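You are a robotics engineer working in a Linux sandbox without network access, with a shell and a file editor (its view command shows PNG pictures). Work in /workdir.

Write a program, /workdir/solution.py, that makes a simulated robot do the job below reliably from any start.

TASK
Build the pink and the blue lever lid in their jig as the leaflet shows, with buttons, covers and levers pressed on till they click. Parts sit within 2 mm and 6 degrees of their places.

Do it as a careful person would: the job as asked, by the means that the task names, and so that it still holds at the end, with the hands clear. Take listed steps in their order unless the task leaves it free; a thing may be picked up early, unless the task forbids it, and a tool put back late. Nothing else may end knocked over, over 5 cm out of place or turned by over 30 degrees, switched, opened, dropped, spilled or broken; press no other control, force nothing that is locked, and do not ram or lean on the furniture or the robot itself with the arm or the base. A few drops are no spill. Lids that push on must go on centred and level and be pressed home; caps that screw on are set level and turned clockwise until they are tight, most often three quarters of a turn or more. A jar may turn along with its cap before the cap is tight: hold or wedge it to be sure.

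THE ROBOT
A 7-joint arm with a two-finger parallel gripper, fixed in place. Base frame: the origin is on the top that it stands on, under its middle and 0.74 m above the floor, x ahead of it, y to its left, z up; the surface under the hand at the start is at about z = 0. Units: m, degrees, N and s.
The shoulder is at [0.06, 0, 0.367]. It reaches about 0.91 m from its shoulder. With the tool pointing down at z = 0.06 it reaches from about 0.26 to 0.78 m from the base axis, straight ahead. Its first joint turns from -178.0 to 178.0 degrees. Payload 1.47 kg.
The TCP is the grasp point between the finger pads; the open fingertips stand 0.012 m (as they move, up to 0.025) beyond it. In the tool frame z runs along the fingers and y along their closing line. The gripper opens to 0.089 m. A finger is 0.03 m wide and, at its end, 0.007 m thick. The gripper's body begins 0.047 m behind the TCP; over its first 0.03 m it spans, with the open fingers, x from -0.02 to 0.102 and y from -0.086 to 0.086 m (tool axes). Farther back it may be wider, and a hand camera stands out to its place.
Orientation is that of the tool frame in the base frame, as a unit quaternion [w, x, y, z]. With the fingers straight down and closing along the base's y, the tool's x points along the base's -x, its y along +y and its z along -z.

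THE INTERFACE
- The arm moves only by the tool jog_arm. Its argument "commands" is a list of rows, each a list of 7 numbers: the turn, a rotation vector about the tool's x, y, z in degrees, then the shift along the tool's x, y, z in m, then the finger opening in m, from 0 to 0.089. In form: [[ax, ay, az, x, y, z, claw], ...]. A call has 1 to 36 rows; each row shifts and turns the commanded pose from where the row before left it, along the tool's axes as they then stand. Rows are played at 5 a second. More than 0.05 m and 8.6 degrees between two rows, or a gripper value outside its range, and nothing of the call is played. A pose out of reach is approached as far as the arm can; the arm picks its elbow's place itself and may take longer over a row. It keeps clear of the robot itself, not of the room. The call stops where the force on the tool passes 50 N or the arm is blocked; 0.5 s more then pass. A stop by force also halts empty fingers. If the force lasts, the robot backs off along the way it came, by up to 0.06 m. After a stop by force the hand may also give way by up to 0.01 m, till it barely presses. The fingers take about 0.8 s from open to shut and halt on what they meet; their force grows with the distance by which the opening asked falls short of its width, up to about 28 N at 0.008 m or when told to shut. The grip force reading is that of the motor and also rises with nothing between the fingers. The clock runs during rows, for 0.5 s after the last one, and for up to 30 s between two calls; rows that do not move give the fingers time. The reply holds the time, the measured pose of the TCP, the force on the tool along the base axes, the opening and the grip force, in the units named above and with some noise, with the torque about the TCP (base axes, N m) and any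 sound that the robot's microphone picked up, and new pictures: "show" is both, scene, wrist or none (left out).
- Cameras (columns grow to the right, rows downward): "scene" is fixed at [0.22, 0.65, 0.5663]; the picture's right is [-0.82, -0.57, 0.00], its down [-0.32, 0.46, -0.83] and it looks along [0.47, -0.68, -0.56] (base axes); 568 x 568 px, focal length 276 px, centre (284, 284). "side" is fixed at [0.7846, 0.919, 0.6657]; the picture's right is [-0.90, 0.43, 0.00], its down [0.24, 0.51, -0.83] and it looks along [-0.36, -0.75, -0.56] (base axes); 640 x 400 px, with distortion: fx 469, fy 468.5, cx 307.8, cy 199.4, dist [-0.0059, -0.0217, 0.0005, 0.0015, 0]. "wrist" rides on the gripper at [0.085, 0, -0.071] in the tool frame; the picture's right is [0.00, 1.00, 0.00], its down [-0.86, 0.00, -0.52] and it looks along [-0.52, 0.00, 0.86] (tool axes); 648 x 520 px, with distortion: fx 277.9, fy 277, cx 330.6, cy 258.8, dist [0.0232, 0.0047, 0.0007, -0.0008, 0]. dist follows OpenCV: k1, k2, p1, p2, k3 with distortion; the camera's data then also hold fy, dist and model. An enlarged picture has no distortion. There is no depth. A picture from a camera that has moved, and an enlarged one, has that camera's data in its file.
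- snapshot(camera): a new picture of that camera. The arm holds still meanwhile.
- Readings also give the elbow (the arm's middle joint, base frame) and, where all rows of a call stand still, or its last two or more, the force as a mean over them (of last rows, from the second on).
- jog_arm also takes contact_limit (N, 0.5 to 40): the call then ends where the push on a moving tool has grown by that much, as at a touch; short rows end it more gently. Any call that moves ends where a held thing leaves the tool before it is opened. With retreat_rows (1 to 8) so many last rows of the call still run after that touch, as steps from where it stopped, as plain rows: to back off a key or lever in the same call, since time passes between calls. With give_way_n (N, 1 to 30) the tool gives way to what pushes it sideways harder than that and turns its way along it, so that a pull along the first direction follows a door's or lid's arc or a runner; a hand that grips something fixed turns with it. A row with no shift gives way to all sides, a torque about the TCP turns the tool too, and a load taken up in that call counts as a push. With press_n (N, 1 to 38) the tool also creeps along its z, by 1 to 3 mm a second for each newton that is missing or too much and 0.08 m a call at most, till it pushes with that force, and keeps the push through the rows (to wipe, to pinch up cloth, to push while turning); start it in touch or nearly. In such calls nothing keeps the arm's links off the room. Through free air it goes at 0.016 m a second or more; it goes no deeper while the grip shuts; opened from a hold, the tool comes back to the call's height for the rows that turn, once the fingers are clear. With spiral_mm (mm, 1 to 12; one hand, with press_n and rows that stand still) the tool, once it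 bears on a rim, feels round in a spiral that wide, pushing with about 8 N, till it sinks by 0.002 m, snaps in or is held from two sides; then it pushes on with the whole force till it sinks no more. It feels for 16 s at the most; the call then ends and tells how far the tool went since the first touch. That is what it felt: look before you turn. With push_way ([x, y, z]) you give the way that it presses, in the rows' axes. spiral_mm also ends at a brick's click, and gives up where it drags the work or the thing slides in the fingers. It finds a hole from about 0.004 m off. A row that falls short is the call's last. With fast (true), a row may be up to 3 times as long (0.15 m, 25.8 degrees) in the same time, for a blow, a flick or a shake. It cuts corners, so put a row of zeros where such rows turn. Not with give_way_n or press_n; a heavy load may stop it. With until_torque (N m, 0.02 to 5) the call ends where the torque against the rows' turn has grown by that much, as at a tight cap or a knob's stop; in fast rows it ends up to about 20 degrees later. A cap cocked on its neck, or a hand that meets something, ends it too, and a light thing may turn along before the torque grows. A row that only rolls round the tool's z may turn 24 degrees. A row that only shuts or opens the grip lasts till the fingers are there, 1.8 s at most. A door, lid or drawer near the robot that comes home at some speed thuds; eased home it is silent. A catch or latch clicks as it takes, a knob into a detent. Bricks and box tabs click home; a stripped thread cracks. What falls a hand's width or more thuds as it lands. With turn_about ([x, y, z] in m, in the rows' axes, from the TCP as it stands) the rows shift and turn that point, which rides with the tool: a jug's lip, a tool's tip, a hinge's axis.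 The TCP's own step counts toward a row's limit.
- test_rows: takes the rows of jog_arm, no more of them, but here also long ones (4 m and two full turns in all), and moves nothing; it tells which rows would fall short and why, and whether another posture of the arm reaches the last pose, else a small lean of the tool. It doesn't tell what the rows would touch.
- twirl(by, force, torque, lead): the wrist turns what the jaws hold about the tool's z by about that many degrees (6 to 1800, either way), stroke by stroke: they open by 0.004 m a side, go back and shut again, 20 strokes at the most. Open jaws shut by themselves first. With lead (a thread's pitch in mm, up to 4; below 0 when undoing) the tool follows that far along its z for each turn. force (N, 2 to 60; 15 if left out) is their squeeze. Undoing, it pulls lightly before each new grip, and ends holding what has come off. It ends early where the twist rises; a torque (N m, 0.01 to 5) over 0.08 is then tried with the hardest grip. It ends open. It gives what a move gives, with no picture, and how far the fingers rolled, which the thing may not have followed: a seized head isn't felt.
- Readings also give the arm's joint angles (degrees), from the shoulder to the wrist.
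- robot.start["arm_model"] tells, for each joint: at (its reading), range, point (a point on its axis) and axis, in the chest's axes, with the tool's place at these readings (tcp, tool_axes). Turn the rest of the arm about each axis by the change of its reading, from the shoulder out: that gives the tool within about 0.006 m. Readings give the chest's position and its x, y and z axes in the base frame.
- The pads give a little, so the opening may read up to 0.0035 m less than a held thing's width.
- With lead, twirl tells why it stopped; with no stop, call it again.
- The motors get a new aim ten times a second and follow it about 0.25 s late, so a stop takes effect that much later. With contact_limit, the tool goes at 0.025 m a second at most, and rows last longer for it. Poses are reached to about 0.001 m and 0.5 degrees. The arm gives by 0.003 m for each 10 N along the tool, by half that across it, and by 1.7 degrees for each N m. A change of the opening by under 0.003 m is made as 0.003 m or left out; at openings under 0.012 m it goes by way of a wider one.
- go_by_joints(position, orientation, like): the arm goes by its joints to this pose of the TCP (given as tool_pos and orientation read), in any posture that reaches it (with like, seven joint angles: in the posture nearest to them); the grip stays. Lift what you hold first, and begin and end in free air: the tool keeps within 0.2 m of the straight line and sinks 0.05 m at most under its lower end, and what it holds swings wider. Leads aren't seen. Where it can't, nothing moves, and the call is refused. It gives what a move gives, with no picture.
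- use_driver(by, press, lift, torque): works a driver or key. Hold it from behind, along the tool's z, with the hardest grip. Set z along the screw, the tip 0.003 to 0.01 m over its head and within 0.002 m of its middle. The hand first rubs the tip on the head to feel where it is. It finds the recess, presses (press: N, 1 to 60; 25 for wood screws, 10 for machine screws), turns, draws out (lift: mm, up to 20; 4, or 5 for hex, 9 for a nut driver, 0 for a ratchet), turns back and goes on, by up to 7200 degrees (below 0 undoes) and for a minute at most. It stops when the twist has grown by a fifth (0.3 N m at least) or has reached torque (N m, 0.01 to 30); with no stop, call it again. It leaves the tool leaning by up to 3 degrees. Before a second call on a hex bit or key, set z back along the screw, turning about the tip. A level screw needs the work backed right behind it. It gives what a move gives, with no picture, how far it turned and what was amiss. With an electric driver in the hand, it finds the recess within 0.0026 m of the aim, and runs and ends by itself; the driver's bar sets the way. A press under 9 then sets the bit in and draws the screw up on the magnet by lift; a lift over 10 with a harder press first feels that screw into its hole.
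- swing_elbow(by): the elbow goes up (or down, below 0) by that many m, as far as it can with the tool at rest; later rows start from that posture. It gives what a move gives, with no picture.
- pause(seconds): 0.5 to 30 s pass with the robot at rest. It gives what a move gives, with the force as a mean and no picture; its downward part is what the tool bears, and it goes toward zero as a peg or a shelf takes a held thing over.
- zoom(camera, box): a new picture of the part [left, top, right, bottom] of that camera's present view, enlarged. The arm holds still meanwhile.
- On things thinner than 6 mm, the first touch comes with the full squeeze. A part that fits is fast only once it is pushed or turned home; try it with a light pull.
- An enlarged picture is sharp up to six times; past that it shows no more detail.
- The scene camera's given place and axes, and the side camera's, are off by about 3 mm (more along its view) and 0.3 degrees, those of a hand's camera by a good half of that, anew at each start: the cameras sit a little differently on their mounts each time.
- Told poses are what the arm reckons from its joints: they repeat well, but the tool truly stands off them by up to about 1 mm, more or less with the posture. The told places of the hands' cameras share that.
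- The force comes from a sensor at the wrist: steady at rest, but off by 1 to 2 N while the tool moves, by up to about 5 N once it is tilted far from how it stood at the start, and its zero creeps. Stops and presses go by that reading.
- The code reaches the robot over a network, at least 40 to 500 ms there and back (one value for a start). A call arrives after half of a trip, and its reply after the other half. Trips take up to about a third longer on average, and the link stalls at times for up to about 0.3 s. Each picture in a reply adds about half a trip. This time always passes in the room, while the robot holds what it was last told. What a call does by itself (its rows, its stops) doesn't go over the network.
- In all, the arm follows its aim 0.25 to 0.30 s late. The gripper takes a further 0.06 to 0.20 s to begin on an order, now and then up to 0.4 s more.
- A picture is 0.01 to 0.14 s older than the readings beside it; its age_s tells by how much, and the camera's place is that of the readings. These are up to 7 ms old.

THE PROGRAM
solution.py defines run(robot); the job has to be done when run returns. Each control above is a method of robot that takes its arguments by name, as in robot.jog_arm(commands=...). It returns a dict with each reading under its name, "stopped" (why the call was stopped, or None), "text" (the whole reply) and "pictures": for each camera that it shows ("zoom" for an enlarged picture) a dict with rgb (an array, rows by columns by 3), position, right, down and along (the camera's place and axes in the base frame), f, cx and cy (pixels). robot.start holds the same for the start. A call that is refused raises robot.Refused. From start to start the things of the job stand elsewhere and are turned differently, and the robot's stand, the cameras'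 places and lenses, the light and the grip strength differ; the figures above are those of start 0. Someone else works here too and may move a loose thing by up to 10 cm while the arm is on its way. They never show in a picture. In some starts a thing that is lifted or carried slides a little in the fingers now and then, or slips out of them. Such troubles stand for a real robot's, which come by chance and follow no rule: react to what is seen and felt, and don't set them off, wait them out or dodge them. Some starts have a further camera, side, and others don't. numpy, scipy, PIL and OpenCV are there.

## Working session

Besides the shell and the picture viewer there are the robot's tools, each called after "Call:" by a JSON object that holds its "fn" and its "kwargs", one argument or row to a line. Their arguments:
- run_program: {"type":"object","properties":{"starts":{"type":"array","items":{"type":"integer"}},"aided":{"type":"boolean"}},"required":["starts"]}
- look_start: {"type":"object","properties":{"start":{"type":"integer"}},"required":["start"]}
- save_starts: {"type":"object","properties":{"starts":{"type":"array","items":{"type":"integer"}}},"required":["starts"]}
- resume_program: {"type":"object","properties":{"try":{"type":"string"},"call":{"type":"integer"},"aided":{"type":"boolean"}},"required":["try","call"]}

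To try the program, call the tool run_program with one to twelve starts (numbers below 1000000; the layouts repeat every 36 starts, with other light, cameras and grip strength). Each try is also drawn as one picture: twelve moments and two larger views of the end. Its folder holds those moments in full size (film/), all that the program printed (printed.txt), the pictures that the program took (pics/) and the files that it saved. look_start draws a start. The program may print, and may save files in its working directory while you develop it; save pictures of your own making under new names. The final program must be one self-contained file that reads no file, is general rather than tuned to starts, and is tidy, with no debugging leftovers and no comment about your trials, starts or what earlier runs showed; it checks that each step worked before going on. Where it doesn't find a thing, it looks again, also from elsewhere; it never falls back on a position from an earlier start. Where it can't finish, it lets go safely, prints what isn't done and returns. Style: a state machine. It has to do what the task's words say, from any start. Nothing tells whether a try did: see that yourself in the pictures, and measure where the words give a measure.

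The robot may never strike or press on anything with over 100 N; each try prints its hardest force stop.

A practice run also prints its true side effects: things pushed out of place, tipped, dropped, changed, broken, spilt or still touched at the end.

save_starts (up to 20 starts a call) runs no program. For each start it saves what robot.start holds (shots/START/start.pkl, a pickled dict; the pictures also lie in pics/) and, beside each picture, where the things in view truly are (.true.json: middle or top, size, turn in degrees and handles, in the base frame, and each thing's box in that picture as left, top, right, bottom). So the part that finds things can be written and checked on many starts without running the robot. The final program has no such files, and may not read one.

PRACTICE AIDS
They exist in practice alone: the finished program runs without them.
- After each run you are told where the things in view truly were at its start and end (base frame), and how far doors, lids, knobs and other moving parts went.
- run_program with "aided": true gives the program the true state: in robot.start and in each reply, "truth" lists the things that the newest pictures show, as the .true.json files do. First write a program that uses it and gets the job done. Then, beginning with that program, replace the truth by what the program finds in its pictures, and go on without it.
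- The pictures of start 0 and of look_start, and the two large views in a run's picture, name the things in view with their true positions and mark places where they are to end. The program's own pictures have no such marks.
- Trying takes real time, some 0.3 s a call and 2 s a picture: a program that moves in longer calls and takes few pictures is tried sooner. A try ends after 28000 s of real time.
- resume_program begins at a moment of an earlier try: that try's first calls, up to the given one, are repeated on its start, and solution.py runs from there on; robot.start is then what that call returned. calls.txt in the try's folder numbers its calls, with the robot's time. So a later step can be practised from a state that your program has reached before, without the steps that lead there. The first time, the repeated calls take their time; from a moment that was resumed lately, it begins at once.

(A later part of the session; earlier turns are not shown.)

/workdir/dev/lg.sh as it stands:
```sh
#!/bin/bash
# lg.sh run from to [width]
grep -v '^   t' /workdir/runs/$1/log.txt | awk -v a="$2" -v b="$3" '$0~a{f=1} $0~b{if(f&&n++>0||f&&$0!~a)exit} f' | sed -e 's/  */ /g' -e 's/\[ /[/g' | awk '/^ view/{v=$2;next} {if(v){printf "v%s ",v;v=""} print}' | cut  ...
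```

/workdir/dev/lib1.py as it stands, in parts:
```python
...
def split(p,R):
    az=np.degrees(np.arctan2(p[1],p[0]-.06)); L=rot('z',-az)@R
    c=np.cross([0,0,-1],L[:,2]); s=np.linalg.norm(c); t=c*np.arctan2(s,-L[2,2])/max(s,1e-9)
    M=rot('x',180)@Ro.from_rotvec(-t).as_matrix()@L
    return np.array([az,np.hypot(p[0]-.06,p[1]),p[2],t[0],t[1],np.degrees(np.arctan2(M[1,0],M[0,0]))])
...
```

```bash
cd /workdir/runs; for r in 017_start0 017_start2 018_start0 018_start1 018_start2 018_start3 018_start4; do grep -A3 'STATE insert' $r/log.txt | grep -v '^   t' | grep -v '^--' | paste - - - | sed -e 's/  */ /g' -e 's/\[ /[/g' -e 's/STATE insert//' -e 's/[0-9]* s\t//' | python3 -c "
import sys,re
for l in sys.stdin:
    m=re.findall(r'\[([^\]]*)\] \[([^\]]*)\] ([\d.]+)',l)
    if len(m)<2: continue
    a=[[float(x) for x in (p+' '+q).split()]+[float(s)] for p,q,s in m]
    if a[1][6]>a[0][6]+.04 or max(map(abs,a[0][:3]))>1.2 or abs(a[0][4])>2.2 or a[0][6]<.35: print('$r',l.strip()[:150])
"; done; ../dev/lg.sh 018_start5 'STATE find_jig' 'xx' 140 | sed -n '1,8p;18,24p'; ../dev/lg.sh 018_start2 'STATE choose lever blue' 'set_down' 140
```

```text
017_start0 seal pink  view 21	held [-0.1 -0.4 -0.7] [-0.3 0.7 -0.1] 0.41; [-1.8 -0. 1.5] [-0.4 -0.7 -0.1] 0.57;
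017_start0 spring pink  view 39	held [0.4 -0.1 0.2] [-0.2 0.6 0. ] 0.44; [-3.9 0.1 3. ] [-0.1 -11.6 -0. ] 0.56;
017_start2 stopper pink  view 37	held [0.4 -0. -1.6] [-0.1 -0.1 -0. ] 0.57; [0.5 -0. -1.7] [-0.1 -0.1 -0. ] 0.57;
017_start2 spring pink  view 45	held [0.3 -0.3 0.6] [-0. 0.3 0. ] 0.42; [-2.6 -0.1 2.2] [-0.3 -7.4 -0. ] 0.55;
017_start2 spring blue  view 53	held [1.3 -0.4 0.1] [-0. 0. 0.1] 0.42; [1.2 -0.3 0.1] [0.2 3.4 0.1] 0.43;
018_start0 spring blue  view 40	held [0.1 0. 0.1] [-0. -0.5 0. ] 0.61; [1.1 -0.1 -0.9] [0. -5.1 0. ] 0.67;
018_start0 lever pink  view 70	held [-0.7 -0.1 0.5] [0. -0.2 -0.3] 0.57; [-1.9 -0.2 1.9] [-0. -0.9 -0.4] 0.62;
018_start0 lever pink  view 85	held [-0.8 0.1 1. ] [-0. 2.8 0.4] 0.58; [-1.7 0. 2. ] [-0.1 2.4 0.3] 0.60;
018_start1 seal pink  view 23	held [0.2 -0.2 -0. ] [-0. 1.3 -0.2] 0.28; [-1.9 -0.3 2.9] [-0.1 -0.8 -0.2] 0.35;
018_start1 seal pink  view 32	held [-0.5 0. 0.5] [-0. 0. 0.1] 0.35; [-3.8 -0.1 5.3] [-0. -4.7 0.1] 0.48;
018_start1 seal blue  view 44	held [-0.5 0.3 0.6] [-0. 0.1 -0. ] 0.31; [-1.8 0.2 2.2] [-0. -1. 0.] 0.35;
018_start1 spring pink  view 53	held [0. -0.1 0. ] [0.1 0.1 -0.2] 0.52; [0.8 -0.1 -1.1] [0.1 -8.3 -0.2] 0.60;
018_start1 spring blue  view 58	held [-0. -0.7 0.1] [-0. 0. -0.] 0.42; [1.2 -0.2 -1.2] [-0.1 -10.5 -0. ] 0.59;
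018_start2 cover pink  view 52	held [0.1 0. 1.8] [0.4 2.4 1. ] 0.47; [0. 0. 1.9] [0.4 2.4 1. ] 0.47;
018_start3 seal pink  view 22	held [-0.9 -0.1 1.3] [0.1 -0.3 -0. ] 0.44; [-2. -0. 2.6] [0. -1.3 -0. ] 0.50;
018_start3 seal blue  view 27	held [-0.4 0.1 -0.1] [-0. 0.7 -0.2] 0.29; [-2.2 0.1 2.4] [0. -1.1 -0.2] 0.32;
018_start3 spring pink  view 36	held [-0.3 0. -0.1] [-0.1 -0.6 -0.4] 0.46; [0.2 -0. -0.4] [-0.1 -5.7 -0.4] 0.52;
018_start3 spring blue  view 39	held [-0.4 -0.6 -0.1] [-0. -0.2 0. ] 0.33; [0.2 -0.1 0.1] [0.1 -8.9 0. ] 0.53;
018_start4 seal blue  view 29	held [0.2 0.7 -0. ] [-0.2 0.1 -0. ] 0.28; [-0.3 0.7 0.6] [-0.2 -0.5 -0. ] 0.28;
018_start4 spring pink  view 39	held [0.1 -0.3 0.2] [0.2 -0.3 0. ] 0.47; [0.1 -0.3 -0. ] [0.1 -5.3 0. ] 0.54;
STATE find_jig valve pink 7 s
v1  seen jig grey [300.8 67.7 0. 0. 0. 44.9] (19318, 0.95, 1.0, 0.59) w1.5; doubts
v2 TROUBLE there is no free way for the arm
STATE recover valve pink 22 s
STATE find_jig valve pink 23 s
v3  seen jig grey [301.1 67.1 0. 0. 0. 45. ] (20110, 0.94, 1.0, 0.57) w1.5; doubts
v4 TROUBLE there is no free way for the arm
STATE recover valve pink 40 s
v9  seen jig grey [300.8 66.8 0. 0. 0. 44.9] (20143, 0.94, 1.0, 0.57) w1.5; doubts
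v10 TROUBLE there is no free way for the arm
STATE recover valve pink 84 s
STATE find_jig valve pink 85 s
v11  seen jig grey [300.7 67. 0. 0. 0. 44.9] (20152, 0.94, 1.0, 0.57) w1.5; doubts
v12 TROUBLE there is no free way for the arm
STATE recover valve pink 99 s
STATE choose lever blue 588 s
plan lever [258.8 -315.4 8.4 1.6 1.9 -45.1] [-58.9 342.4 39.7 -3.3 13.6 13.8] open 31.8 cost 8.0 True
STATE approach lever blue 589 s
v61  seen lever pale [256. -313.3 6.7 0.3 -1.3 -45.1] (981, 0.98, 1.0, 0.57) w3.9; rest black [259.9 -316. 0. 0. 0. 134.9] (459, 0.63, 0.39,
v62  stereo [261. -317.6 15.9 -1.9 0.3 -44.9] 0.66; [261. -317.6 16. -1.9 0.3 -44.9] 0.66; [261. -317.6 16. -1.9 0.3 -44.9] 0.66;
plan lever [261. -317.6 16. -1.9 0.3 -44.9] [-58.6 349.5 43.1 -0. -0. 13.7] open 31.8 cost 3.9 True
STATE grasp lever blue 600 s
grasped 18.0 [0.1 -0. -0.1 0.3 0.1 0.1]
STATE carry lever blue 606 s
TROUBLE there is no free way for the arm
STATE recover lever blue 606 s
```

```bash
cd /workdir/dev; ls; wc -l src/*.py; cat build.py; cat dbg.py
```

```text
build.py
dbg.py
dv.py
ed.py
jigs.pkl
leaflets.pkl
lg.sh
lib0.py
lib1.py
meas.py
mont.py
plan.py
src
stat.py
survey_main.py
t1.py
t10.py
t11.py
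t12.py
t13.py
t14.py
t15.py
t16.py
t17.py
t2.py
t3.py
t4.py
t5.py
t6.py
t7.py
t8.py
t9.py
truth.py
tune.py
x1.py
  209 src/a_geometry.py
  118 src/b_things.py
  220 src/c_vision.py
  202 src/d_arm.py
  169 src/e_finding.py
  147 src/f_moving.py
  122 src/g_scouting.py
  135 src/h_holding.py
  368 src/i_job.py
 1690 total
import sys,glob,base64
# build.py [final | extra.py ... | run call [steps] [extra.py]]
parts=[open(f).read() for f in sorted(glob.glob('/workdir/dev/src/*.py'))]
src='\n\n'.join(p.rstrip('\n')+'\n' for p in parts)
a=sys.argv[1:]
if a==['final']:
    src=''.join(l for l in src.splitlines(True) if not l.rstrip().endswith('#dbg'))
else:
    src+='\n'+open('/workdir/dev/dbg.py').read()
    if a and not a[0].endswith('.py'):
        f=sorted(glob.glob(f'/workdir/runs/{a[0]}/st/{int(a[1]):03d}_*.pkl'),key=__import__('os').path.getmtime)[0]; print(f)
        src+=f'''
def resumed(robot):
    job,name=restore(robot,_b64.b64decode({base64.b64encode(open(f,'rb').read())!r}),{int(a[1])})
    job.steps=job.steps[:{a[2] if a[2:] and a[2].isdigit() else 99}]
    job.troubles=0
    return job,name
def run(robot):
    job,name=resumed(robot); job.run(getattr(job,name))
'''
    src+=''.join('\n'+open(f).read() for f in a if f.endswith('.py'))
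compile(src,'solution.py','exec'); open('/workdir/solution.py','w').write(src)
import pickle as _pk, time as _tm
_N=[0]; _T0=_tm.time(); np.set_printoptions(precision=1,suppress=True,linewidth=220)
def show(T): return np.r_[place_of(T),turn_of(T)].round(1)
def note(*a):
    with open('log.txt','a') as f: print(*a,file=f)
def trace(arm,r):
    note('   t%.1f'%r.get('time',0),polar(arm.pose).round(1),'J',arm.joints.round(0),'F',arm.force.round(1),'g%.1f'%arm.gap,r.get('heard',''),r['stopped'] or '', 'REACH' if 'reach' in r['text'] else '')
def keep(view,arm):
    _N[0]+=1; note('   view',_N[0])
    cv2.imwrite('v%03d.png'%_N[0],view.rgb[...,::-1])
    _pk.dump(dict(f=view.focal,cx=view.centre[0]+.5,cy=view.centre[1]+.5,pose=view.pose,hand=arm.pose,gap=arm.gap),open('v%03d.pkl'%_N[0],'wb'))
import io as _io, base64 as _b64, zlib as _zl, os as _os
class Counted:
    def __init__(s,robot,n=0): s.robot,s.n,s.start,s.Refused=robot,n,robot.start,robot.Refused
    def __getattr__(s,name):
        def call(**k):
            s.n+=1; return getattr(s.robot,name)(**k)
        return call
class _P(_pk.Pickler):
    def persistent_id(s,o):
        if isinstance(o,Counted): return ('robot',)
        if isinstance(o,(Shape,Kind)) or isinstance(o,type) and o.__name__ in globals() and o.__module__==Job.__module__:
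            for k,v in globals().items():
                if v is o: return ('g',k)
            if isinstance(o,Kind): return ('kind',o.name)
        if isinstance(o,Stage): return ('stage',o.part)
        if isinstance(o,Grip): return ('grip',*[(k,i) for k in GRIPS for i,g in enumerate(GRIPS[k]) if g is o][0])
        if isinstance(o,list) and o and isinstance(o[0],Outlook): return ('none',)
        if isinstance(o,np.ndarray) and o.size>1e5: return ('none',)
def snap(job,state):
    _os.makedirs('st',exist_ok=True)
    b=_io.BytesIO(); _P(b).dump((job,state.__name__,_N[0]))
    open('st/%03d_%s.pkl'%(job.robot.n,state.__name__),'wb').write(_zl.compress(b.getvalue()))
def restore(robot,blob,n):
    robot=Counted(robot,n)
    class U(_pk.Unpickler):
        def persistent_load(s,p):
            return {'robot':lambda:robot,'g':lambda:globals()[p[1]],'kind':lambda:KINDS[p[1]],'none':lambda:None,
                    'stage':lambda:[t for t in STAGES if t.part==p[1]][0],'grip':lambda:GRIPS[p[1]][p[2]]}[p[0]]()
    job,name,_N[0]=U(_io.BytesIO(_zl.decompress(blob))).load()
    if job.scout: job.scout.outlooks=list(job.scout.find_outlooks())
    return job,name
def run(robot):
    job=Job(Counted(robot)); job.run(job.find_bench)
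```

```bash
cd /workdir/dev; cat src/a_geometry.py src/b_things.py
```

```text
"""Builds the pink and the blue lever lid in their jig.

Lengths are in millimetres and angles in degrees; poses are 4 x 4 matrices.
The program finds leaflet, jig and parts by fitting their shapes to pictures,
and works through the leaflet's steps with the state machine in class Job.
"""
from collections import Counter, namedtuple
from dataclasses import dataclass, field, replace
from functools import cached_property, lru_cache
from itertools import product

import cv2
import numpy as np
from scipy.spatial.transform import Rotation

# ---------------------------------------------------------------- geometry

X, Y, Z = np.eye(3)
SAME = np.eye(4)
inverse = np.linalg.inv
norm = np.linalg.norm


def frame(at=(0, 0, 0), turn=(0, 0, 0)):
    """The pose at a place, turned by a rotation vector."""
    pose = np.eye(4)
    pose[:3, :3] = cv2.Rodrigues(np.radians(np.array(turn, float)))[0]
    pose[:3, 3] = at
    return pose


def turned(axis, angle):
    return frame(turn=axis * angle)


def moved(pose, points):
    """The points, given in the axes of the pose, in the axes that the pose is given in."""
    return np.asarray(points) @ pose[:3, :3].T + pose[:3, 3]


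def place_of(pose):
    return pose[..., :3, 3]


def turn_of(pose):
    return Rotation.from_matrix(pose[..., :3, :3]).as_rotvec(degrees=True)


def heading_of(vector):
    return np.degrees(np.arctan2(vector[..., 1], vector[..., 0]))


def tilt_of(pose):
    return np.degrees(np.arccos(np.clip(pose[2, 2], -1, 1)))


def wrapped(angle):
    return (angle + 180) % 360 - 180


def unit(vectors):
    return vectors / np.maximum(norm(vectors, axis=-1, keepdims=True), 1e-9)


def swing(start, end):
    """The shortest turn that takes one direction to another, as a rotation vector."""
    axis = np.cross(start, end)
    return unit(axis) * np.degrees(np.arctan2(norm(axis), np.dot(start, end)))


def compass(angles):
    """Level unit vectors with these headings."""
    angles = np.radians(angles)
    return np.stack([np.cos(angles), np.sin(angles), np.zeros_like(angles)], -1)


def spaced(start, end, step):
    """Evenly spaced points between two ends, without the ends."""
    start, end = np.array(start, float), np.array(end, float)
    count = max(1, round(norm(end - start) / step))
    return start + np.outer((np.arange(count) + 0.5) / count, end - start)


def strokes(pairs, step):
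    """Rows of (point, tangent) along straight lines."""
    rows = [np.empty((0, 6))]
    for start, end in pairs:
        points = spaced(start, end, step)
        rows.append(np.c_[points, np.tile(unit(np.subtract(end, start)), (len(points), 1))])
    return np.vstack(rows)


# ------------------------------------------------------------------ shapes

class Round:
    """A cylinder, or with another radius at its top a cone, about an upright axis."""

    def __init__(self, radius, bottom, top, top_radius=None, x=0, cut=False):
        self.radii = (radius, top_radius or radius)
        self.heights = (bottom, top)
        self.axis = X * x
        self.cut = cut
        rim = compass(np.arange(0, 360, 15))
        self.corners = np.vstack([self.axis + rim * r + Z * z for r, z in zip(self.radii, self.heights)])

    def distance(self, points):
        z = points[..., 2]
        wall = np.hypot(points[..., 0] - self.axis[0], points[..., 1]) - np.interp(z, self.heights, self.radii)
        return np.maximum(wall, np.maximum(self.heights[0] - z, z - self.heights[1]))

    def edges(self, step):
        rows = []
        for radius, z in zip(self.radii, self.heights):
            angles = np.linspace(0, 360, max(16, round(2 * np.pi * radius / step)), endpoint=False)
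            rows.append(np.c_[self.axis + compass(angles) * radius + Z * z, compass(angles + 90)])
        return np.vstack(rows)

    def limbs(self, eye, step):
        """The two lines along which the wall turns away from the eye."""
        toward = eye - self.axis
        if self.cut or self.radii[0] != self.radii[1] or norm(toward[:2]) <= self.radii[0]:
            return strokes([], step)
        aside = np.degrees(np.arccos(self.radii[0] / norm(toward[:2])))
        feet = self.axis + compass(heading_of(toward) + np.array([aside, -aside])) * self.radii[0]
        return strokes([(foot + Z * self.heights[0], foot + Z * self.heights[1]) for foot in feet], step)


class Prism:
    """A convex anticlockwise outline between two heights, all of it set in a pose."""

    def __init__(self, outline, bottom, top, pose=SAME, cut=False):
        flat = np.c_[outline, np.zeros(len(outline))]
        self.corners = moved(pose, np.vstack([flat + Z * bottom, flat + Z * top]))
        outward = np.vstack([unit(np.cross(np.roll(flat, -1, 0) - flat, Z)), -Z, Z])
        self.normals = outward @ pose[:3, :3].T
        self.offsets = (self.corners @ self.normals.T).max(0)
        self.cut = cut

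    def distance(self, points):
        return (points @ self.normals.T - self.offsets).max(-1)

    def edges(self, step):
        low, high = np.split(self.corners, 2)
        return strokes([*zip(low, np.roll(low, 1, 0)), *zip(high, np.roll(high, 1, 0)), *zip(low, high)], step)

    def limbs(self, eye, step):
        return strokes([], step)


def box(x, y, z, cut=False):
    x, y = sorted(x), sorted(y)
    return Prism([(x[0], y[0]), (x[1], y[0]), (x[1], y[1]), (x[0], y[1])], *z, cut=cut)


class Shape:
    """Pieces that are added or cut away in their order, and marks: further lines to be seen."""

    def __init__(self, pieces, step=1.5, marks=None):
        self.pieces, self.step = pieces, step
        self.marks = strokes([], step) if marks is None else marks
        self.solids = [piece.corners for piece in pieces if not piece.cut]
        self.corners = np.vstack(self.solids)
        self.bounds = box(*zip(self.corners.min(0), self.corners.max(0)))
        self.middle = self.bounds.corners.mean(0)
        self.radius = norm(self.corners - self.middle, axis=1).max()

    def distance(self, points):
        """About how far the points are outside the shape; below zero inside."""
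        result = np.full(points.shape[:-1], np.inf)
        for piece in self.pieces:
            distance = piece.distance(points)
            result = np.maximum(result, -distance) if piece.cut else np.minimum(result, distance)
        return result

    def filled(self, lines):
        """The share of a small ring round each line's point that lies in the material."""
        first = unit(np.cross(lines[:, 3:], [0.31, 0.53, 0.79]))
        second = np.cross(lines[:, 3:], first)
        ring = 0.2 * compass(np.arange(0, 360, 12))
        points = lines[:, None, :3] + ring[:, :1] * first[:, None] + ring[:, 1:2] * second[:, None]
        return (self.distance(points) < 0).mean(1)

    @cached_property
    def edges(self):
        lines = np.vstack([piece.edges(self.step) for piece in self.pieces])
        lines = lines[np.unique(lines[:, :3].round(2) + 0.0, axis=0, return_index=True)[1]]
        share = self.filled(lines)
        creased = (abs(share - 0.5) > 0.08) & (abs(share - 0.5) < 0.45)
        return np.vstack([lines[creased], self.marks])

    def lines(self, eye):
        limbs = np.vstack([piece.limbs(eye, self.step) for piece in self.pieces])
        return np.vstack([self.edges, limbs[abs(self.filled(limbs) - 0.5) < 0.1]])

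    def hides(self, points, eye):
        """Which of the points the shape hides from the eye (all in the shape's axes)."""
        rays = unit(eye - points)
        nearest = ((self.middle - points) * rays).sum(1)
        travelled = np.maximum(nearest - self.radius, 0.6)
        hidden = np.zeros(len(points), bool)
        active = np.flatnonzero(norm(points + rays * nearest[:, None] - self.middle, axis=1) < self.radius)
        while len(active):
            distance = self.distance(points[active] + rays[active] * travelled[active, None])
            hidden[active] = distance < -0.12
            travelled[active] += np.maximum(distance, 0.5)
            active = active[~hidden[active] & (travelled[active] < nearest[active] + self.radius)]
        return hidden


def label_marks(x):
    corners = [(x - 25, 39, 12.2), (x + 25, 39, 12.2), (x + 25, 53, 12.2), (x - 25, 53, 12.2)]
    return strokes(zip(corners, np.roll(corners, 1, 0)), 3)


def nest_pieces(x):
    return [Round(36, 11, 26, x=x), Round(26.2, 20, 60, x=x, cut=True), Round(26.2, 24.5, 26, 27.7, x=x, cut=True),
            Round(18.2, 12, 60, x=x, cut=True), Round(18.2, 19, 20, 19.2, x=x, cut=True)]


JIG = Shape([box((-99, 99), (-44, 54), (0, 12)), box((-123, 123), (-12, 12), (0, 4)), *nest_pieces(55), *nest_pieces(-55)], 3,
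            np.vstack([label_marks(55), label_marks(-55)]))

VALVE = Shape([Round(17.5, 0, 3.3), Round(3.5, 3.3, 45), Round(3.5, 45, 46, 2.5)])
SEAL = Shape([Round(17, 0, 3), Round(7, 3, 11), Round(3.9, 0, 11, cut=True)])
STOPPER = Shape([Round(21.5, 0, 4, 25.5), Round(25.5, 4, 23), Round(25.5, 23, 24, 24.5), Round(22.4, 13.3, 60, cut=True),
                 Round(3.9, 0, 13.3, cut=True), Round(12.5, 0, 9, cut=True)], 2)
BUTTON = Shape([Round(7, 0, 10), Round(7, 10, 11, 2), Round(3.8, 0, 8, cut=True)], 1)
COVER = Shape([Round(30, 0, 26.8), Prism([(14.4, -7.6), (29, -7.6), (33.9, 0), (29, 7.6), (14.4, 7.6)], 18, 26.8),
               Round(30, 0, 18), box((-29, 14.4), (-7.6, 7.6), (18, 26.8), cut=True),
               box((-31, -28), (-7.6, 7.6), (18, 28), cut=True), Round(9, 15, 18, cut=True),
               Round(26, 0, 15, cut=True)], 2)
LEVER = Shape([box((-12.5, 33), (-7, 7), (0.4, 3.6)), box((29.2, 33), (-7, 7), (-5, 0.4)),
               Prism([(-12.5, -8.9), (-12.5, 8.9), (-28.4, 8.9), (-31.5, 7.6), (-32.8, 4.5), (-32.8, -4.5),
                      (-31.5, -7.6), (-28.4, -8.9)], 0.7, 8.5)])
SPRING = Shape([Round(5.8, 0, 15.7), Round(4.7, 0, 15.7, cut=True)], 0.8)
REST = Shape([box((-24.7, 24.7), (-15.5, 15.5), (0, 4)), box((-24.7, 24.7), (-4.7, 4.7), (4, 17.5))], 2)
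LEAFLET = Shape([Prism([(-56, 264), (92, 0), (95, 0), (-54, 266)], -210, 210, frame(turn=np.full(3, 120 / np.sqrt(3)))),
                 box((-210, 210), (-97, 93), (0, 2))], 10)
WALLS = Shape([box((-900, 900), (-300, -105), (0, 1200)), box((-900, -650), (-105, 1200), (0, 1200)),
               box((650, 900), (-105, 1200), (0, 1200))])
BENCH = box((-620, 620), (-85, 660), (-10, 10))
TABLE = Shape([box((-1500, 1500), (-1500, 1500), (-100, 0))])
POLE = Shape([Round(32, 100, 1000)], 10)
STAND = Shape([box((-138, 139), (-131, 217), (69, 103)), Round(110, 0, 69), Round(63, 103, 290, x=60),
               Round(100, 290, 440, x=60)], 10)


@dataclass(eq=False)
class Kind:
    """A kind of thing: its colours, and the turns from upright in which it can lie on the bench."""
    name: str
    shape: Shape
    colours: tuple
    lies: tuple = ((0, 0, 0),)
    is_round: bool = True


KINDS = {kind.name: kind for kind in (
    Kind("valve", VALVE, ("pale",), ((0, 0, 0), (0, 108, 0))),
    Kind("seal", SEAL, ("orange",), ((0, 0, 0), (0, 180, 0))),
    Kind("stopper", STOPPER, ("pink", "blue"), ((0, 0, 0), (0, 90, 0), (0, 180, 0))),
    Kind("spring", SPRING, ("wire",), ((0, 0, 0), (0, 90, 0))),
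    Kind("button", BUTTON, ("red",), ((0, 0, 0), (0, 90, 0), (0, 180, 0))),
    Kind("cover", COVER, ("pink", "blue"), ((0, 0, 0), (90, 0, 0), (0, 180, 0)), False),
    Kind("lever", LEVER, ("pale",), ((0, -5, 0), (90, 0, 0), (-90, 0, 0), (180, 0, 0)), False),
    Kind("rest", REST, ("black",), is_round=False))}
JIG_KIND = Kind("jig", JIG, ("grey",), is_round=False)


@dataclass(eq=False)
class Thing:
    """Something in the room. The margin is the distance to keep from it, the weight how well it was seen."""
    name: str
    shape: Shape
    pose: np.ndarray
    margin: float = 1.5
    colour: str = ""
    weight: float = 0
    examined: bool = False
    tints: list = field(default_factory=list)

    @property
    def middle(self):
        return moved(self.pose, self.shape.middle)

    @property
    def corners(self):
        return moved(self.pose, self.shape.corners)

    def stands_over(self, point):
        footprint = cv2.convexHull(np.float32(self.corners[:, :2]))
        return cv2.pointPolygonTest(footprint, (float(point[0]), float(point[1])), True) > -3


def fingertip(gap):
    """How far the fingertips stand beyond the TCP at this opening."""
    return 12 + 55 * (np.sqrt(1 - (0.6448 - (89 - gap) / 110) ** 2) - 0.7644)


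def hand_boxes(gap):
    """The hand as ranges of x, y and z in the tool's axes: first the two blades, then the rest."""
    half, tip = gap / 2, fingertip(gap)
    fingers = [((-x, x), sorted((side * (half + inner), side * (half + outer))), (tip - back, tip - front))
               for x, inner, outer, front, back in ((15, 0, 7, 0, 42), (9, 7, 12.5, 14, 42), (15, 3, 17, 42, 56),
                                                    (16, 3, 27, 56, 70))
               for side in (1, -1)]
    reach = 50 + 0.41 * gap
    return fingers + [((-21, 21), (-reach, reach), (-80, -47)), ((-38, 38), (-55, 55), (-150, -80)),
                      ((62, 104), (-22, 22), (-102, -52)), ((38, 80), (-15, 15), (-150, -95)),
                      ((-78, -38), (-28, 28), (-155, -85))]


@lru_cache(None)
def hand_shape(gap):
    return Shape([box(*ranges) for ranges in hand_boxes(gap)[:9]], 5)


@lru_cache(None)
def hand_balls(gap):
    """Rows of (x, y, z, radius) that cover the hand's surface."""
    rows = []
    for number, ranges in enumerate(hand_boxes(gap)):
        step, radius = (5, 0) if number < 4 else (9, 1.5) if number < 8 else (18, 4)
        grid = np.array(list(product(*(np.linspace(a, b, int(np.ceil((b - a) / step)) + 1) for a, b in ranges))))
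        skin = grid[box(*ranges).distance(grid) > -0.01]
        rows.append(np.c_[skin, np.full(len(skin), radius)])
    return np.vstack(rows)
```

```bash
cd /workdir/dev; cat src/c_vision.py src/d_arm.py
```

```text
# ---------------------------------------------------------------- pictures

CUBE = np.array(list(product((-1, 1), repeat=3)))


def painted(outlines, size):
    mask = np.zeros(tuple(size[::-1]), np.uint8)
    for outline in outlines:
        cv2.fillConvexPoly(mask, np.int32(outline.clip(-2e4, 2e4) * 8), 1, shift=3)
    return mask


def disc(radius):
    return cv2.getStructuringElement(cv2.MORPH_ELLIPSE, (2 * round(min(radius, 20)) + 1,) * 2)


class View:
    """A picture, freed of distortion, with its camera's pose and the screens that hide parts of it."""

    def __init__(self, picture, pose=None, screens=()):
        self.rgb = np.ascontiguousarray(picture["rgb"], np.uint8)
        self.size = np.array(self.rgb.shape[1::-1])
        self.focal = picture["f"]
        self.centre = np.array([picture["cx"], picture["cy"]]) - 0.5
        if "dist" in picture:
            ideal = np.array([[self.focal, 0, self.centre[0]], [0, self.focal, self.centre[1]], [0, 0, 1]])
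            lens = ideal * np.diag([0, picture["fy"] / self.focal - 1, 0]) + ideal
            self.rgb = cv2.undistort(self.rgb, lens, np.array(picture["dist"]), None, ideal)
        if pose is None:
            axes = np.column_stack([picture["right"], picture["down"], picture["along"]])
            pose = frame(np.array(picture["position"]) * 1000, Rotation.from_matrix(axes).as_rotvec(degrees=True))
        self.pose = pose
        self.screens = list(screens)

    @property
    def eye(self):
        return place_of(self.pose)

    def project(self, points):
        local = (np.asarray(points) - self.eye) @ self.pose[:3, :3]
        return self.centre + self.focal * local[..., :2] / np.maximum(local[..., 2:], 1)

    def on_level(self, pixels, height):
        """Where the rays through the pixels meet a level plane."""
        flat = (np.asarray(pixels) - self.centre) / self.focal
        rays = np.concatenate([flat, np.ones_like(flat[..., :1])], -1) @ self.pose[:3, :3].T
        return self.eye + rays * (height - self.eye[2]) / np.minimum(rays[..., 2:], -0.05)

    def scale(self, points):
        """Pixels to the millimetre at the points."""
        return self.focal / np.maximum((np.asarray(points) - self.eye) @ self.pose[:3, 2], 1)

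    @property
    def bench_scale(self):
        return self.scale(self.on_level(self.size / 2, 0))

    def frames(self, points):
        pixels = self.project(points)
        return ((pixels > 3) & (pixels < self.size - 4)).all(-1)

    def shows(self, points, screens=()):
        """Which points lie in the picture and behind none of the screens."""
        shown = self.frames(points)
        for screen in [*self.screens, *screens]:
            back = inverse(screen.pose)
            shown[shown] = ~screen.shape.hides(moved(back, points[shown]), moved(back, self.eye))
        return shown

    @cached_property
    def slopes(self):
        """The colours' slopes along the rows and along the columns, in units of the picture's grain."""
        smooth = cv2.GaussianBlur(self.rgb.astype(np.float32), (0, 0), 1.0)
        across, down = (cv2.Sobel(smooth, -1, *order, scale=1 / 8) for order in ((1, 0), (0, 1)))
        grain = 1.0 + 1.5 * np.median(norm(across[::4, ::4], axis=-1))
        return across / grain, down / grain

    @cached_property
    def tones(self):
        """Each pixel's redness, brightness and blueness, as logarithms."""
        red, green, blue = np.log(cv2.GaussianBlur(self.rgb.astype(np.float32), (0, 0), 1) + 10).transpose(2, 0, 1)
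        return np.dstack([red - green, green, blue - green])

    @cached_property
    def contrasts(self):
        """How each pixel's tones differ from those of the green bench top round it."""
        red, _, blue = self.tones.transpose(2, 0, 1)
        top = cv2.erode(np.uint8((red < -0.22) & (red + blue < -0.18)), np.ones((7, 7)))
        sums = cv2.resize(np.dstack([self.tones, np.ones_like(red)]) * top[..., None], None, fx=0.125, fy=0.125,
                          interpolation=cv2.INTER_AREA)
        sums = cv2.GaussianBlur(sums, (0, 0), 2.5) + 0.01 * cv2.GaussianBlur(sums, (0, 0), 12) + 1e-5 * sums.mean((0, 1))
        return self.tones - cv2.resize(sums[..., :3] / (sums[..., 3:] + 1e-12), tuple(self.size))

    @cached_property
    def covered(self):
        """How surely each pixel shows something else than the bench top, from 0 to 1; slits and bores count as covered."""
        red, bright, blue = self.contrasts.transpose(2, 0, 1)
        covered = np.clip((red + 0.8 * blue.clip(0) + 0.3 * (bright - 0.15).clip(0)) / 0.16 - 0.5, 0, 1)
        covered = cv2.morphologyEx(covered, cv2.MORPH_CLOSE, disc(1.2 * self.bench_scale))
        _, labels, stats, _ = cv2.connectedComponentsWithStats(np.uint8(covered < 0.7))
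        return np.maximum(covered, ((stats[:, 4] < 90 * self.bench_scale ** 2)[labels]) & (labels > 0))

    @cached_property
    def colours(self):
        """For each colour's name the pixels that may have it. Glare turns any colour white."""
        red, _, blue = self.tones.transpose(2, 0, 1)
        bright = self.contrasts[..., 1]
        plain = (red > -0.13) & (red < 0.18) & (abs(blue) < 0.18)
        glare = 0.7 * (plain & (bright > 0.5))
        glints = cv2.dilate(cv2.morphologyEx(bright, cv2.MORPH_TOPHAT, disc(2 * self.bench_scale)), disc(2 * self.bench_scale))
        return {"pale": plain * np.clip(1 + 2 * bright, 0, 1), "black": plain * np.clip(-8 * bright, 0, 1),
                "grey": 1.0 * (red < 0.18), "wire": (red < 0.18) * np.clip(8 * glints - 0.6, 0, 1),
                "orange": 1.0 * ((red > 0.2) & (blue < -0.15)),
                "red": np.maximum((red > 0.35) & (blue > -0.22), 0.5 * (red > 0.12)),
                "pink": np.maximum((red > 0.1) & (red < 0.75) & (blue > -0.15), glare),
                "blue": np.maximum((red < -0.03) & (blue - red > 0.12), glare)}

    def outlines(self, shape, pose, grow=0):
        """Convex polygons that make up the silhouette of the shape, grown by so much."""
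        steps = grow * CUBE if grow else np.zeros((1, 3))
        return [cv2.convexHull(np.float32(self.project(moved(pose, solid[:, None] + steps)).reshape(-1, 2)))[:, 0]
                for solid in shape.solids]

    def silhouette(self, things, grow=0):
        """The pixels that the things cover, each grown by so many times its margin."""
        return painted([outline for thing in things for outline in
                        self.outlines(thing.shape, thing.pose, grow * thing.margin)], self.size) > 0

    def edges_near(self, pixels, normals, reach):
        """Offsets and weights of the four clearest edges that cross each pixel's normal within reach."""
        steps = np.arange(-np.ceil(reach) - 1, np.ceil(reach) + 1.1, 0.7)
        spots = (pixels[:, None] + normals[:, None] * steps[:, None]).astype(np.float32)
        across, down = (cv2.remap(slope, spots, None, cv2.INTER_LINEAR) for slope in self.slopes)
        nx, ny = normals.astype(np.float32).T[:, :, None, None]
        strength = norm(across * nx + down * ny, axis=-1)
        aligned = np.maximum(strength - 1.2 * norm(down * nx - across * ny, axis=-1), 0)[:, 1:-1]
        before, here, after = strength[:, :-2], strength[:, 1:-1], strength[:, 2:]
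        weights = ((here > before) & (here >= after)) * aligned ** 2 / (aligned ** 2 + 1 + 2 * aligned)
        offsets = steps[1:-1] + 0.35 * (before - after) / np.minimum(before - 2 * here + after, -1e-6)
        best = np.argsort(-weights, axis=1)[:, :4]
        return np.take_along_axis(offsets, best, 1).clip(-999, 999), np.take_along_axis(weights, best, 1)


Fit = namedtuple("Fit", "pose support seen")


def sight_lines(view, shape, pose, screens):
    """The shape's visible edge points and, for each, the normal in the picture."""
    lines = shape.lines(moved(inverse(pose), view.eye))
    points, tangents = moved(pose, lines[:, :3]), lines[:, 3:] @ pose[:3, :3].T
    along = view.project(points + 0.1 * tangents) - view.project(points)
    keep = view.shows(points, [Thing("", shape, pose), *screens]) & (norm(along, axis=1) > 0.03 * view.scale(points))
    return points[keep], unit(along[keep]) @ [[0, 1], [-1, 0]]


def fit(shape, pose, views, spread, screens=(), axes=SAME, pivot=None, mount_spread=(0,) * 6):
    """Moves a shape till its edges lie on those in the views.

    The spread says how far off the pose may be: three shifts along the axes, and three turns about
    them through the pivot. With a mount_spread the views' common camera mount is corrected as well.
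    The support is the share of the visible edges that were found.
    """
    spreads = np.array([*spread, *mount_spread], float)
    free = spreads > 0
    pivot = shape.middle if pivot is None else pivot
    basis = axes[:3, :3]
    total = np.zeros(free.sum())
    random = np.random.default_rng(0)
    support = seen = 0
    for scatter, starts in ((1, 60), (0.4, 20), (0.1, 1), (0.03, 1)):
        origin = moved(pose, pivot)
        gathered = []
        for view in views:
            points, normals = sight_lines(view, shape, pose, screens)
            if len(points) < 5:
                continue
            pixels, scale = view.project(points), view.scale(points)
            slant = -((pixels - view.centre) * normals).sum(1) / view.focal
            pull = np.c_[normals, slant] @ view.pose[:3, :3].T
            effect = np.c_[pull @ basis, np.radians(np.cross(points - origin, pull)) @ basis,
                           -pull @ view.pose[:3, :3], -np.radians(np.cross(points - view.eye, pull)) @ view.pose[:3, :3]]
            effect = effect[:, free] * spreads[free]
            blur = max(0.2, 0.8 / np.median(scale))
            reach = 2.2 * scatter * np.percentile(norm(effect, axis=1), 90) + 4 * blur
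            offsets, weights = view.edges_near(pixels, normals, reach * np.median(scale))
            gathered.append((effect, offsets / scale[:, None], weights, np.full(len(points), blur)))
        if not gathered:
            return Fit(pose, 0, 0)
        effect, offsets, weights, blur = (np.concatenate(column) for column in zip(*gathered))
        tries = scatter * random.normal(size=(starts, len(total))) * (np.arange(starts) > 0)[:, None]
        step, support = settle(effect, offsets, weights, blur, tries, total, scatter)
        seen = len(effect) * shape.step
        total += step
        change = np.zeros(12)
        change[free] = step * spreads[free]
        pose = frame(origin + basis @ change[:3], basis @ change[3:6]) @ frame(-origin) @ pose
        for view in views:
            view.pose = view.pose @ frame(change[6:9], change[9:])
    return Fit(pose, support, seen)


def settle(effect, offsets, weights, blur, tries, total, scatter):
    """Lets each try slide onto the nearest edges; gives the best one and its support."""
    count = effect.shape[1]
    worth = min(0.25, 60 / len(effect))
    products = (effect[:, :, None] * effect[:, None]).reshape(len(effect), -1)
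    wide = 0.4 * scatter * np.percentile(norm(effect, axis=1), 75)
    for share in (1, 0.7, 0.5, 0.3, 0.15, 0, 0, 0):
        width = blur + share * wide
        misses = offsets - (tries @ effect.T)[..., None]
        pulls = weights * np.exp(-0.5 * (misses / width[:, None]) ** 2)
        held = pulls.sum(-1)
        trust = worth * np.minimum(held, 1) / width ** 2
        miss = (pulls * misses).sum(-1) / (held + 1e-9)
        stiffness = (trust @ products).reshape(-1, count, count) + np.eye(count)
        tries = tries + np.linalg.solve(stiffness, ((trust * miss) @ effect - total - tries)[..., None])[..., 0]
    found = pulls.max(-1)
    best = np.argmax(worth * found.sum(1) - 0.25 * ((total + tries) ** 2).sum(1))
    return tries[best], found[best].mean()


# --------------------------------------------------------------------- arm

PIVOT = 60 * X
SHOULDER = PIVOT + 367 * Z
WRIST = -247 * Z  # in the tool's axes
OPEN = 89


def polar(pose):
    """A hand pose as azimuth, radius, height, two leans and spin; at no spin the camera is outermost."""
    offset = place_of(pose) - PIVOT
    local = turned(Z, -heading_of(offset)) @ pose
    lean = swing(-Z, local[:3, 2])
    spin = heading_of((frame(turn=-lean) @ local)[:3, 0])
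    return np.array([heading_of(offset), norm(offset[:2]), offset[2], lean[0], lean[1], spin])


def spin_of(pose):
    """The spin of a hand whose closing line is level."""
    return wrapped(heading_of(pose[:3, 1]) + 90 - heading_of(place_of(pose) - PIVOT))


def from_polar(azimuth, radius, height, roll, pitch, spin):
    return (frame(PIVOT + compass(azimuth) * radius + Z * height, Z * azimuth) @ frame(turn=(roll, pitch, 0))
            @ turned(Z, spin) @ turned(X, 180))


def sweep(start, goal, step=36):
    """The poses of an arc round the robot, close enough together for rows of a move."""
    first, last = polar(start), polar(goal)
    change = last - first
    length = norm([np.radians(change[0]) * max(first[1], last[1]), change[1], change[2]])
    angle = abs(change[0] + change[5]) + norm(change[3:5]) + abs(change[0]) * np.radians(norm(last[3:5]) + norm(change[3:5]))
    count = int(max(1, np.ceil(length / step), np.ceil(angle / 8)))
    return [from_polar(*first + change * (k + 1) / count) for k in range(count)]


def line(start, goal, step=36):
    """The poses of a straight move."""
    change = inverse(start) @ goal
    shift, turn = place_of(change), turn_of(change)
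    count = int(max(1, np.ceil(norm(shift) / step), np.ceil(norm(turn) / 8)))
    return [start @ frame(shift * (k + 1) / count, turn * (k + 1) / count) for k in range(count)]


def between(first, last):
    """The postures of a straight move by the joints, with both ends."""
    return list(np.linspace(first, last, 2 + int((abs(last - first) * [4, 4, 3, 3, 2, 2, 1]).max() / 8)))


def raised(pose, by):
    return frame(Z * by) @ pose


def backed(pose, by):
    return pose @ frame(-Z * by)


def agree(first, second, shift, turn):
    change = inverse(first) @ second
    return norm(place_of(change)) < shift and norm(turn_of(change)) < turn


class Chain:
    """The arm's joints, from the model that the robot gives of itself."""

    def __init__(self, start, tool):
        model, chest = start["arm_model"], np.array(start["chest axes"])
        self.zero, self.tool = np.array(model["at"]), tool
        self.low, self.high = np.array(model["range"]).T + [[6], [-6]]
        self.low[3] = 36  # short of the stretched elbow
        self.points = (np.array(model["point"]) @ chest + start["chest position"]) * 1000
        self.axes = unit(np.array(model["axis"]) @ chest)

    def forward(self, joints):
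        """The tool's pose, and each joint's place and axis."""
        pose, points, axes = SAME, [], []
        for point, axis, angle in zip(self.points, self.axes, joints - self.zero):
            points.append(moved(pose, point))
            axes.append(pose[:3, :3] @ axis)
            step = turned(axis, angle)
            step[:3, 3] = point - step[:3, :3] @ point
            pose = pose @ step
        return pose @ self.tool, np.array(points), np.array(axes)

    def solve(self, goal, joints, rounds=6, ease=np.ones(7)):
        """The posture near this one that reaches the goal within the joints' ranges, or None."""
        for _ in range(rounds):
            pose, points, axes = self.forward(joints)
            twist = cv2.Rodrigues(goal[:3, :3] @ pose[:3, :3].T)[0].ravel()
            error = np.r_[place_of(goal) - place_of(pose), 200 * twist]
            if norm(error) < 0.5:
                return joints if (joints > self.low).all() and (joints < self.high).all() else None
            effect = np.c_[np.cross(axes, place_of(pose) - points), 200 * axes].T * ease
            step = ease * np.degrees(effect.T @ np.linalg.solve(effect @ effect.T + 30 * np.eye(6), error))
            joints = joints + step / max(1, abs(step).max() / 20)
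        return None

    def plain(self, goal):
        """The posture for a goal that keeps the elbow upright, or None."""
        azimuth, radius, *_, spin = polar(goal)
        guess = np.array([azimuth, radius / 10 - 15, 0, 200 - radius / 5, 0, radius / 12, -spin])
        return self.solve(goal, guess, 25, np.array([1, 1, 0.3, 1, 1, 1, 1]))

    def follow(self, poses, joints):
        """The postures in which the arm would pass the poses, or None."""
        postures = []
        for pose in poses:
            joints = self.solve(pose, joints)
            if joints is None:
                return None
            postures.append(joints)
        return postures

    def balls(self, joints):
        """Rows of (x, y, z, radius) that cover the arm from the upper arm to the wrist."""
        tool, points, axes = self.forward(joints)
        wrist = moved(tool, WRIST)
        links = ((points[1], points[2], 60), (points[3], points[5], 66), (points[5], wrist, 58),
                 (wrist, moved(tool, -160 * Z), 48), (points[3] - 45 * axes[3], points[3] + 45 * axes[3], 58))
        return np.vstack([np.c_[np.linspace(a, b, 6), np.full(6, radius)] for a, b, radius in links])


class Arm:
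    """The robot's controls in millimetres. The aim is the pose that the robot was last told."""

    def __init__(self, robot):
        self.robot = robot
        self.clicks = 0
        self.read(robot.start)
        self.aim, self.claw = self.pose, min(self.gap, OPEN)
        self.chain = Chain(robot.start, self.pose)

    def read(self, reply):
        turn = Rotation.from_quat(np.roll(reply["orientation"], -1)).as_rotvec(degrees=True)
        self.pose = frame(np.array(reply["tool_pos"]) * 1000, turn)
        self.joints = np.array(reply["joint angles"], float)
        self.gap = reply["finger_gap"] * 1000
        self.force = np.array(reply.get("mean force", reply["wrist_force"]), float)
        self.stopped = reply["stopped"]
        self.clicks += any(sound in str(reply.get("heard", "")) for sound in ("snap", "click"))
        trace(self, reply)  #dbg

    def play(self, poses, claw=None, **options):
        """Goes through the poses; False if the robot stopped on the way."""
        self.claw = self.claw if claw is None else claw
        for first in range(0, len(poses), 36):
            path = [self.aim, *poses[first:first + 36]]
            steps = [inverse(a) @ b for a, b in zip(path, path[1:])]
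            rows = [[*turn_of(step).tolist(), *(place_of(step) / 1000).tolist(), self.claw / 1000] for step in steps]
            self.read(self.robot.jog_arm(commands=rows, **options))
            self.aim = path[-1]
            if self.stopped:
                self.aim = self.pose.copy()
                if "contact_limit" in options:
                    way = unit(place_of(path[-1]) - place_of(path[0]))
                    self.aim = frame(way * (way @ (place_of(self.pose) - place_of(path[0])))) @ path[0]
                return False
        return True

    def go(self, goal, step=36, **options):
        """A straight move through free air, after which aim and pose have to agree."""
        arrived = self.play(line(self.aim, goal, step), **options)
        self.trim()
        return arrived

    def trim(self):
        """Draws the aim toward the pose, so that small errors in keeping track of it die away."""
        error = inverse(self.aim) @ self.pose
        share = 1 if norm(place_of(error)) > 2.5 else 0.12
        self.aim = self.aim @ frame(share * place_of(error), share * turn_of(error))

    def feel(self, goal, limit, step=3):
        """A slow straight move that ends at a touch; True if it touched."""
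        return not self.play(line(self.aim, goal, step), contact_limit=limit)

    def centre(self, goal, within):
        """Overdrives the aim sideways till the hand, whose joints stick a little, stands over the goal."""
        for _ in range(4):
            error = place_of(goal - self.pose) * (1, 1, 0)
            if norm(error) > within:
                self.play([frame(0.7 * error) @ self.aim])

    def grip(self, claw):
        self.play([self.aim], claw)

    def rest(self):
        self.read(self.robot.pause(seconds=0.5))

    def take_posture(self, joints):
        """Goes straight by the joints; where the robot declines that, the hand takes the same way by rows."""
        goal = self.chain.forward(joints)[0]
        turn = np.roll(Rotation.from_matrix(goal[:3, :3]).as_quat(), 1)
        try:
            self.read(self.robot.go_by_joints(position=(place_of(goal) / 1000).tolist(), orientation=turn.tolist(),
                                              like=joints.tolist()))
        except self.robot.Refused:
            note('REFUSED', joints)  #dbg
            stops = [self.aim, *(self.chain.forward(posture)[0] for posture in between(self.joints, joints)[1:])]
            return self.play([pose for a, b in zip(stops, stops[1:]) for pose in line(a, b)])
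        self.aim = self.pose if self.stopped else goal
        return not self.stopped
```

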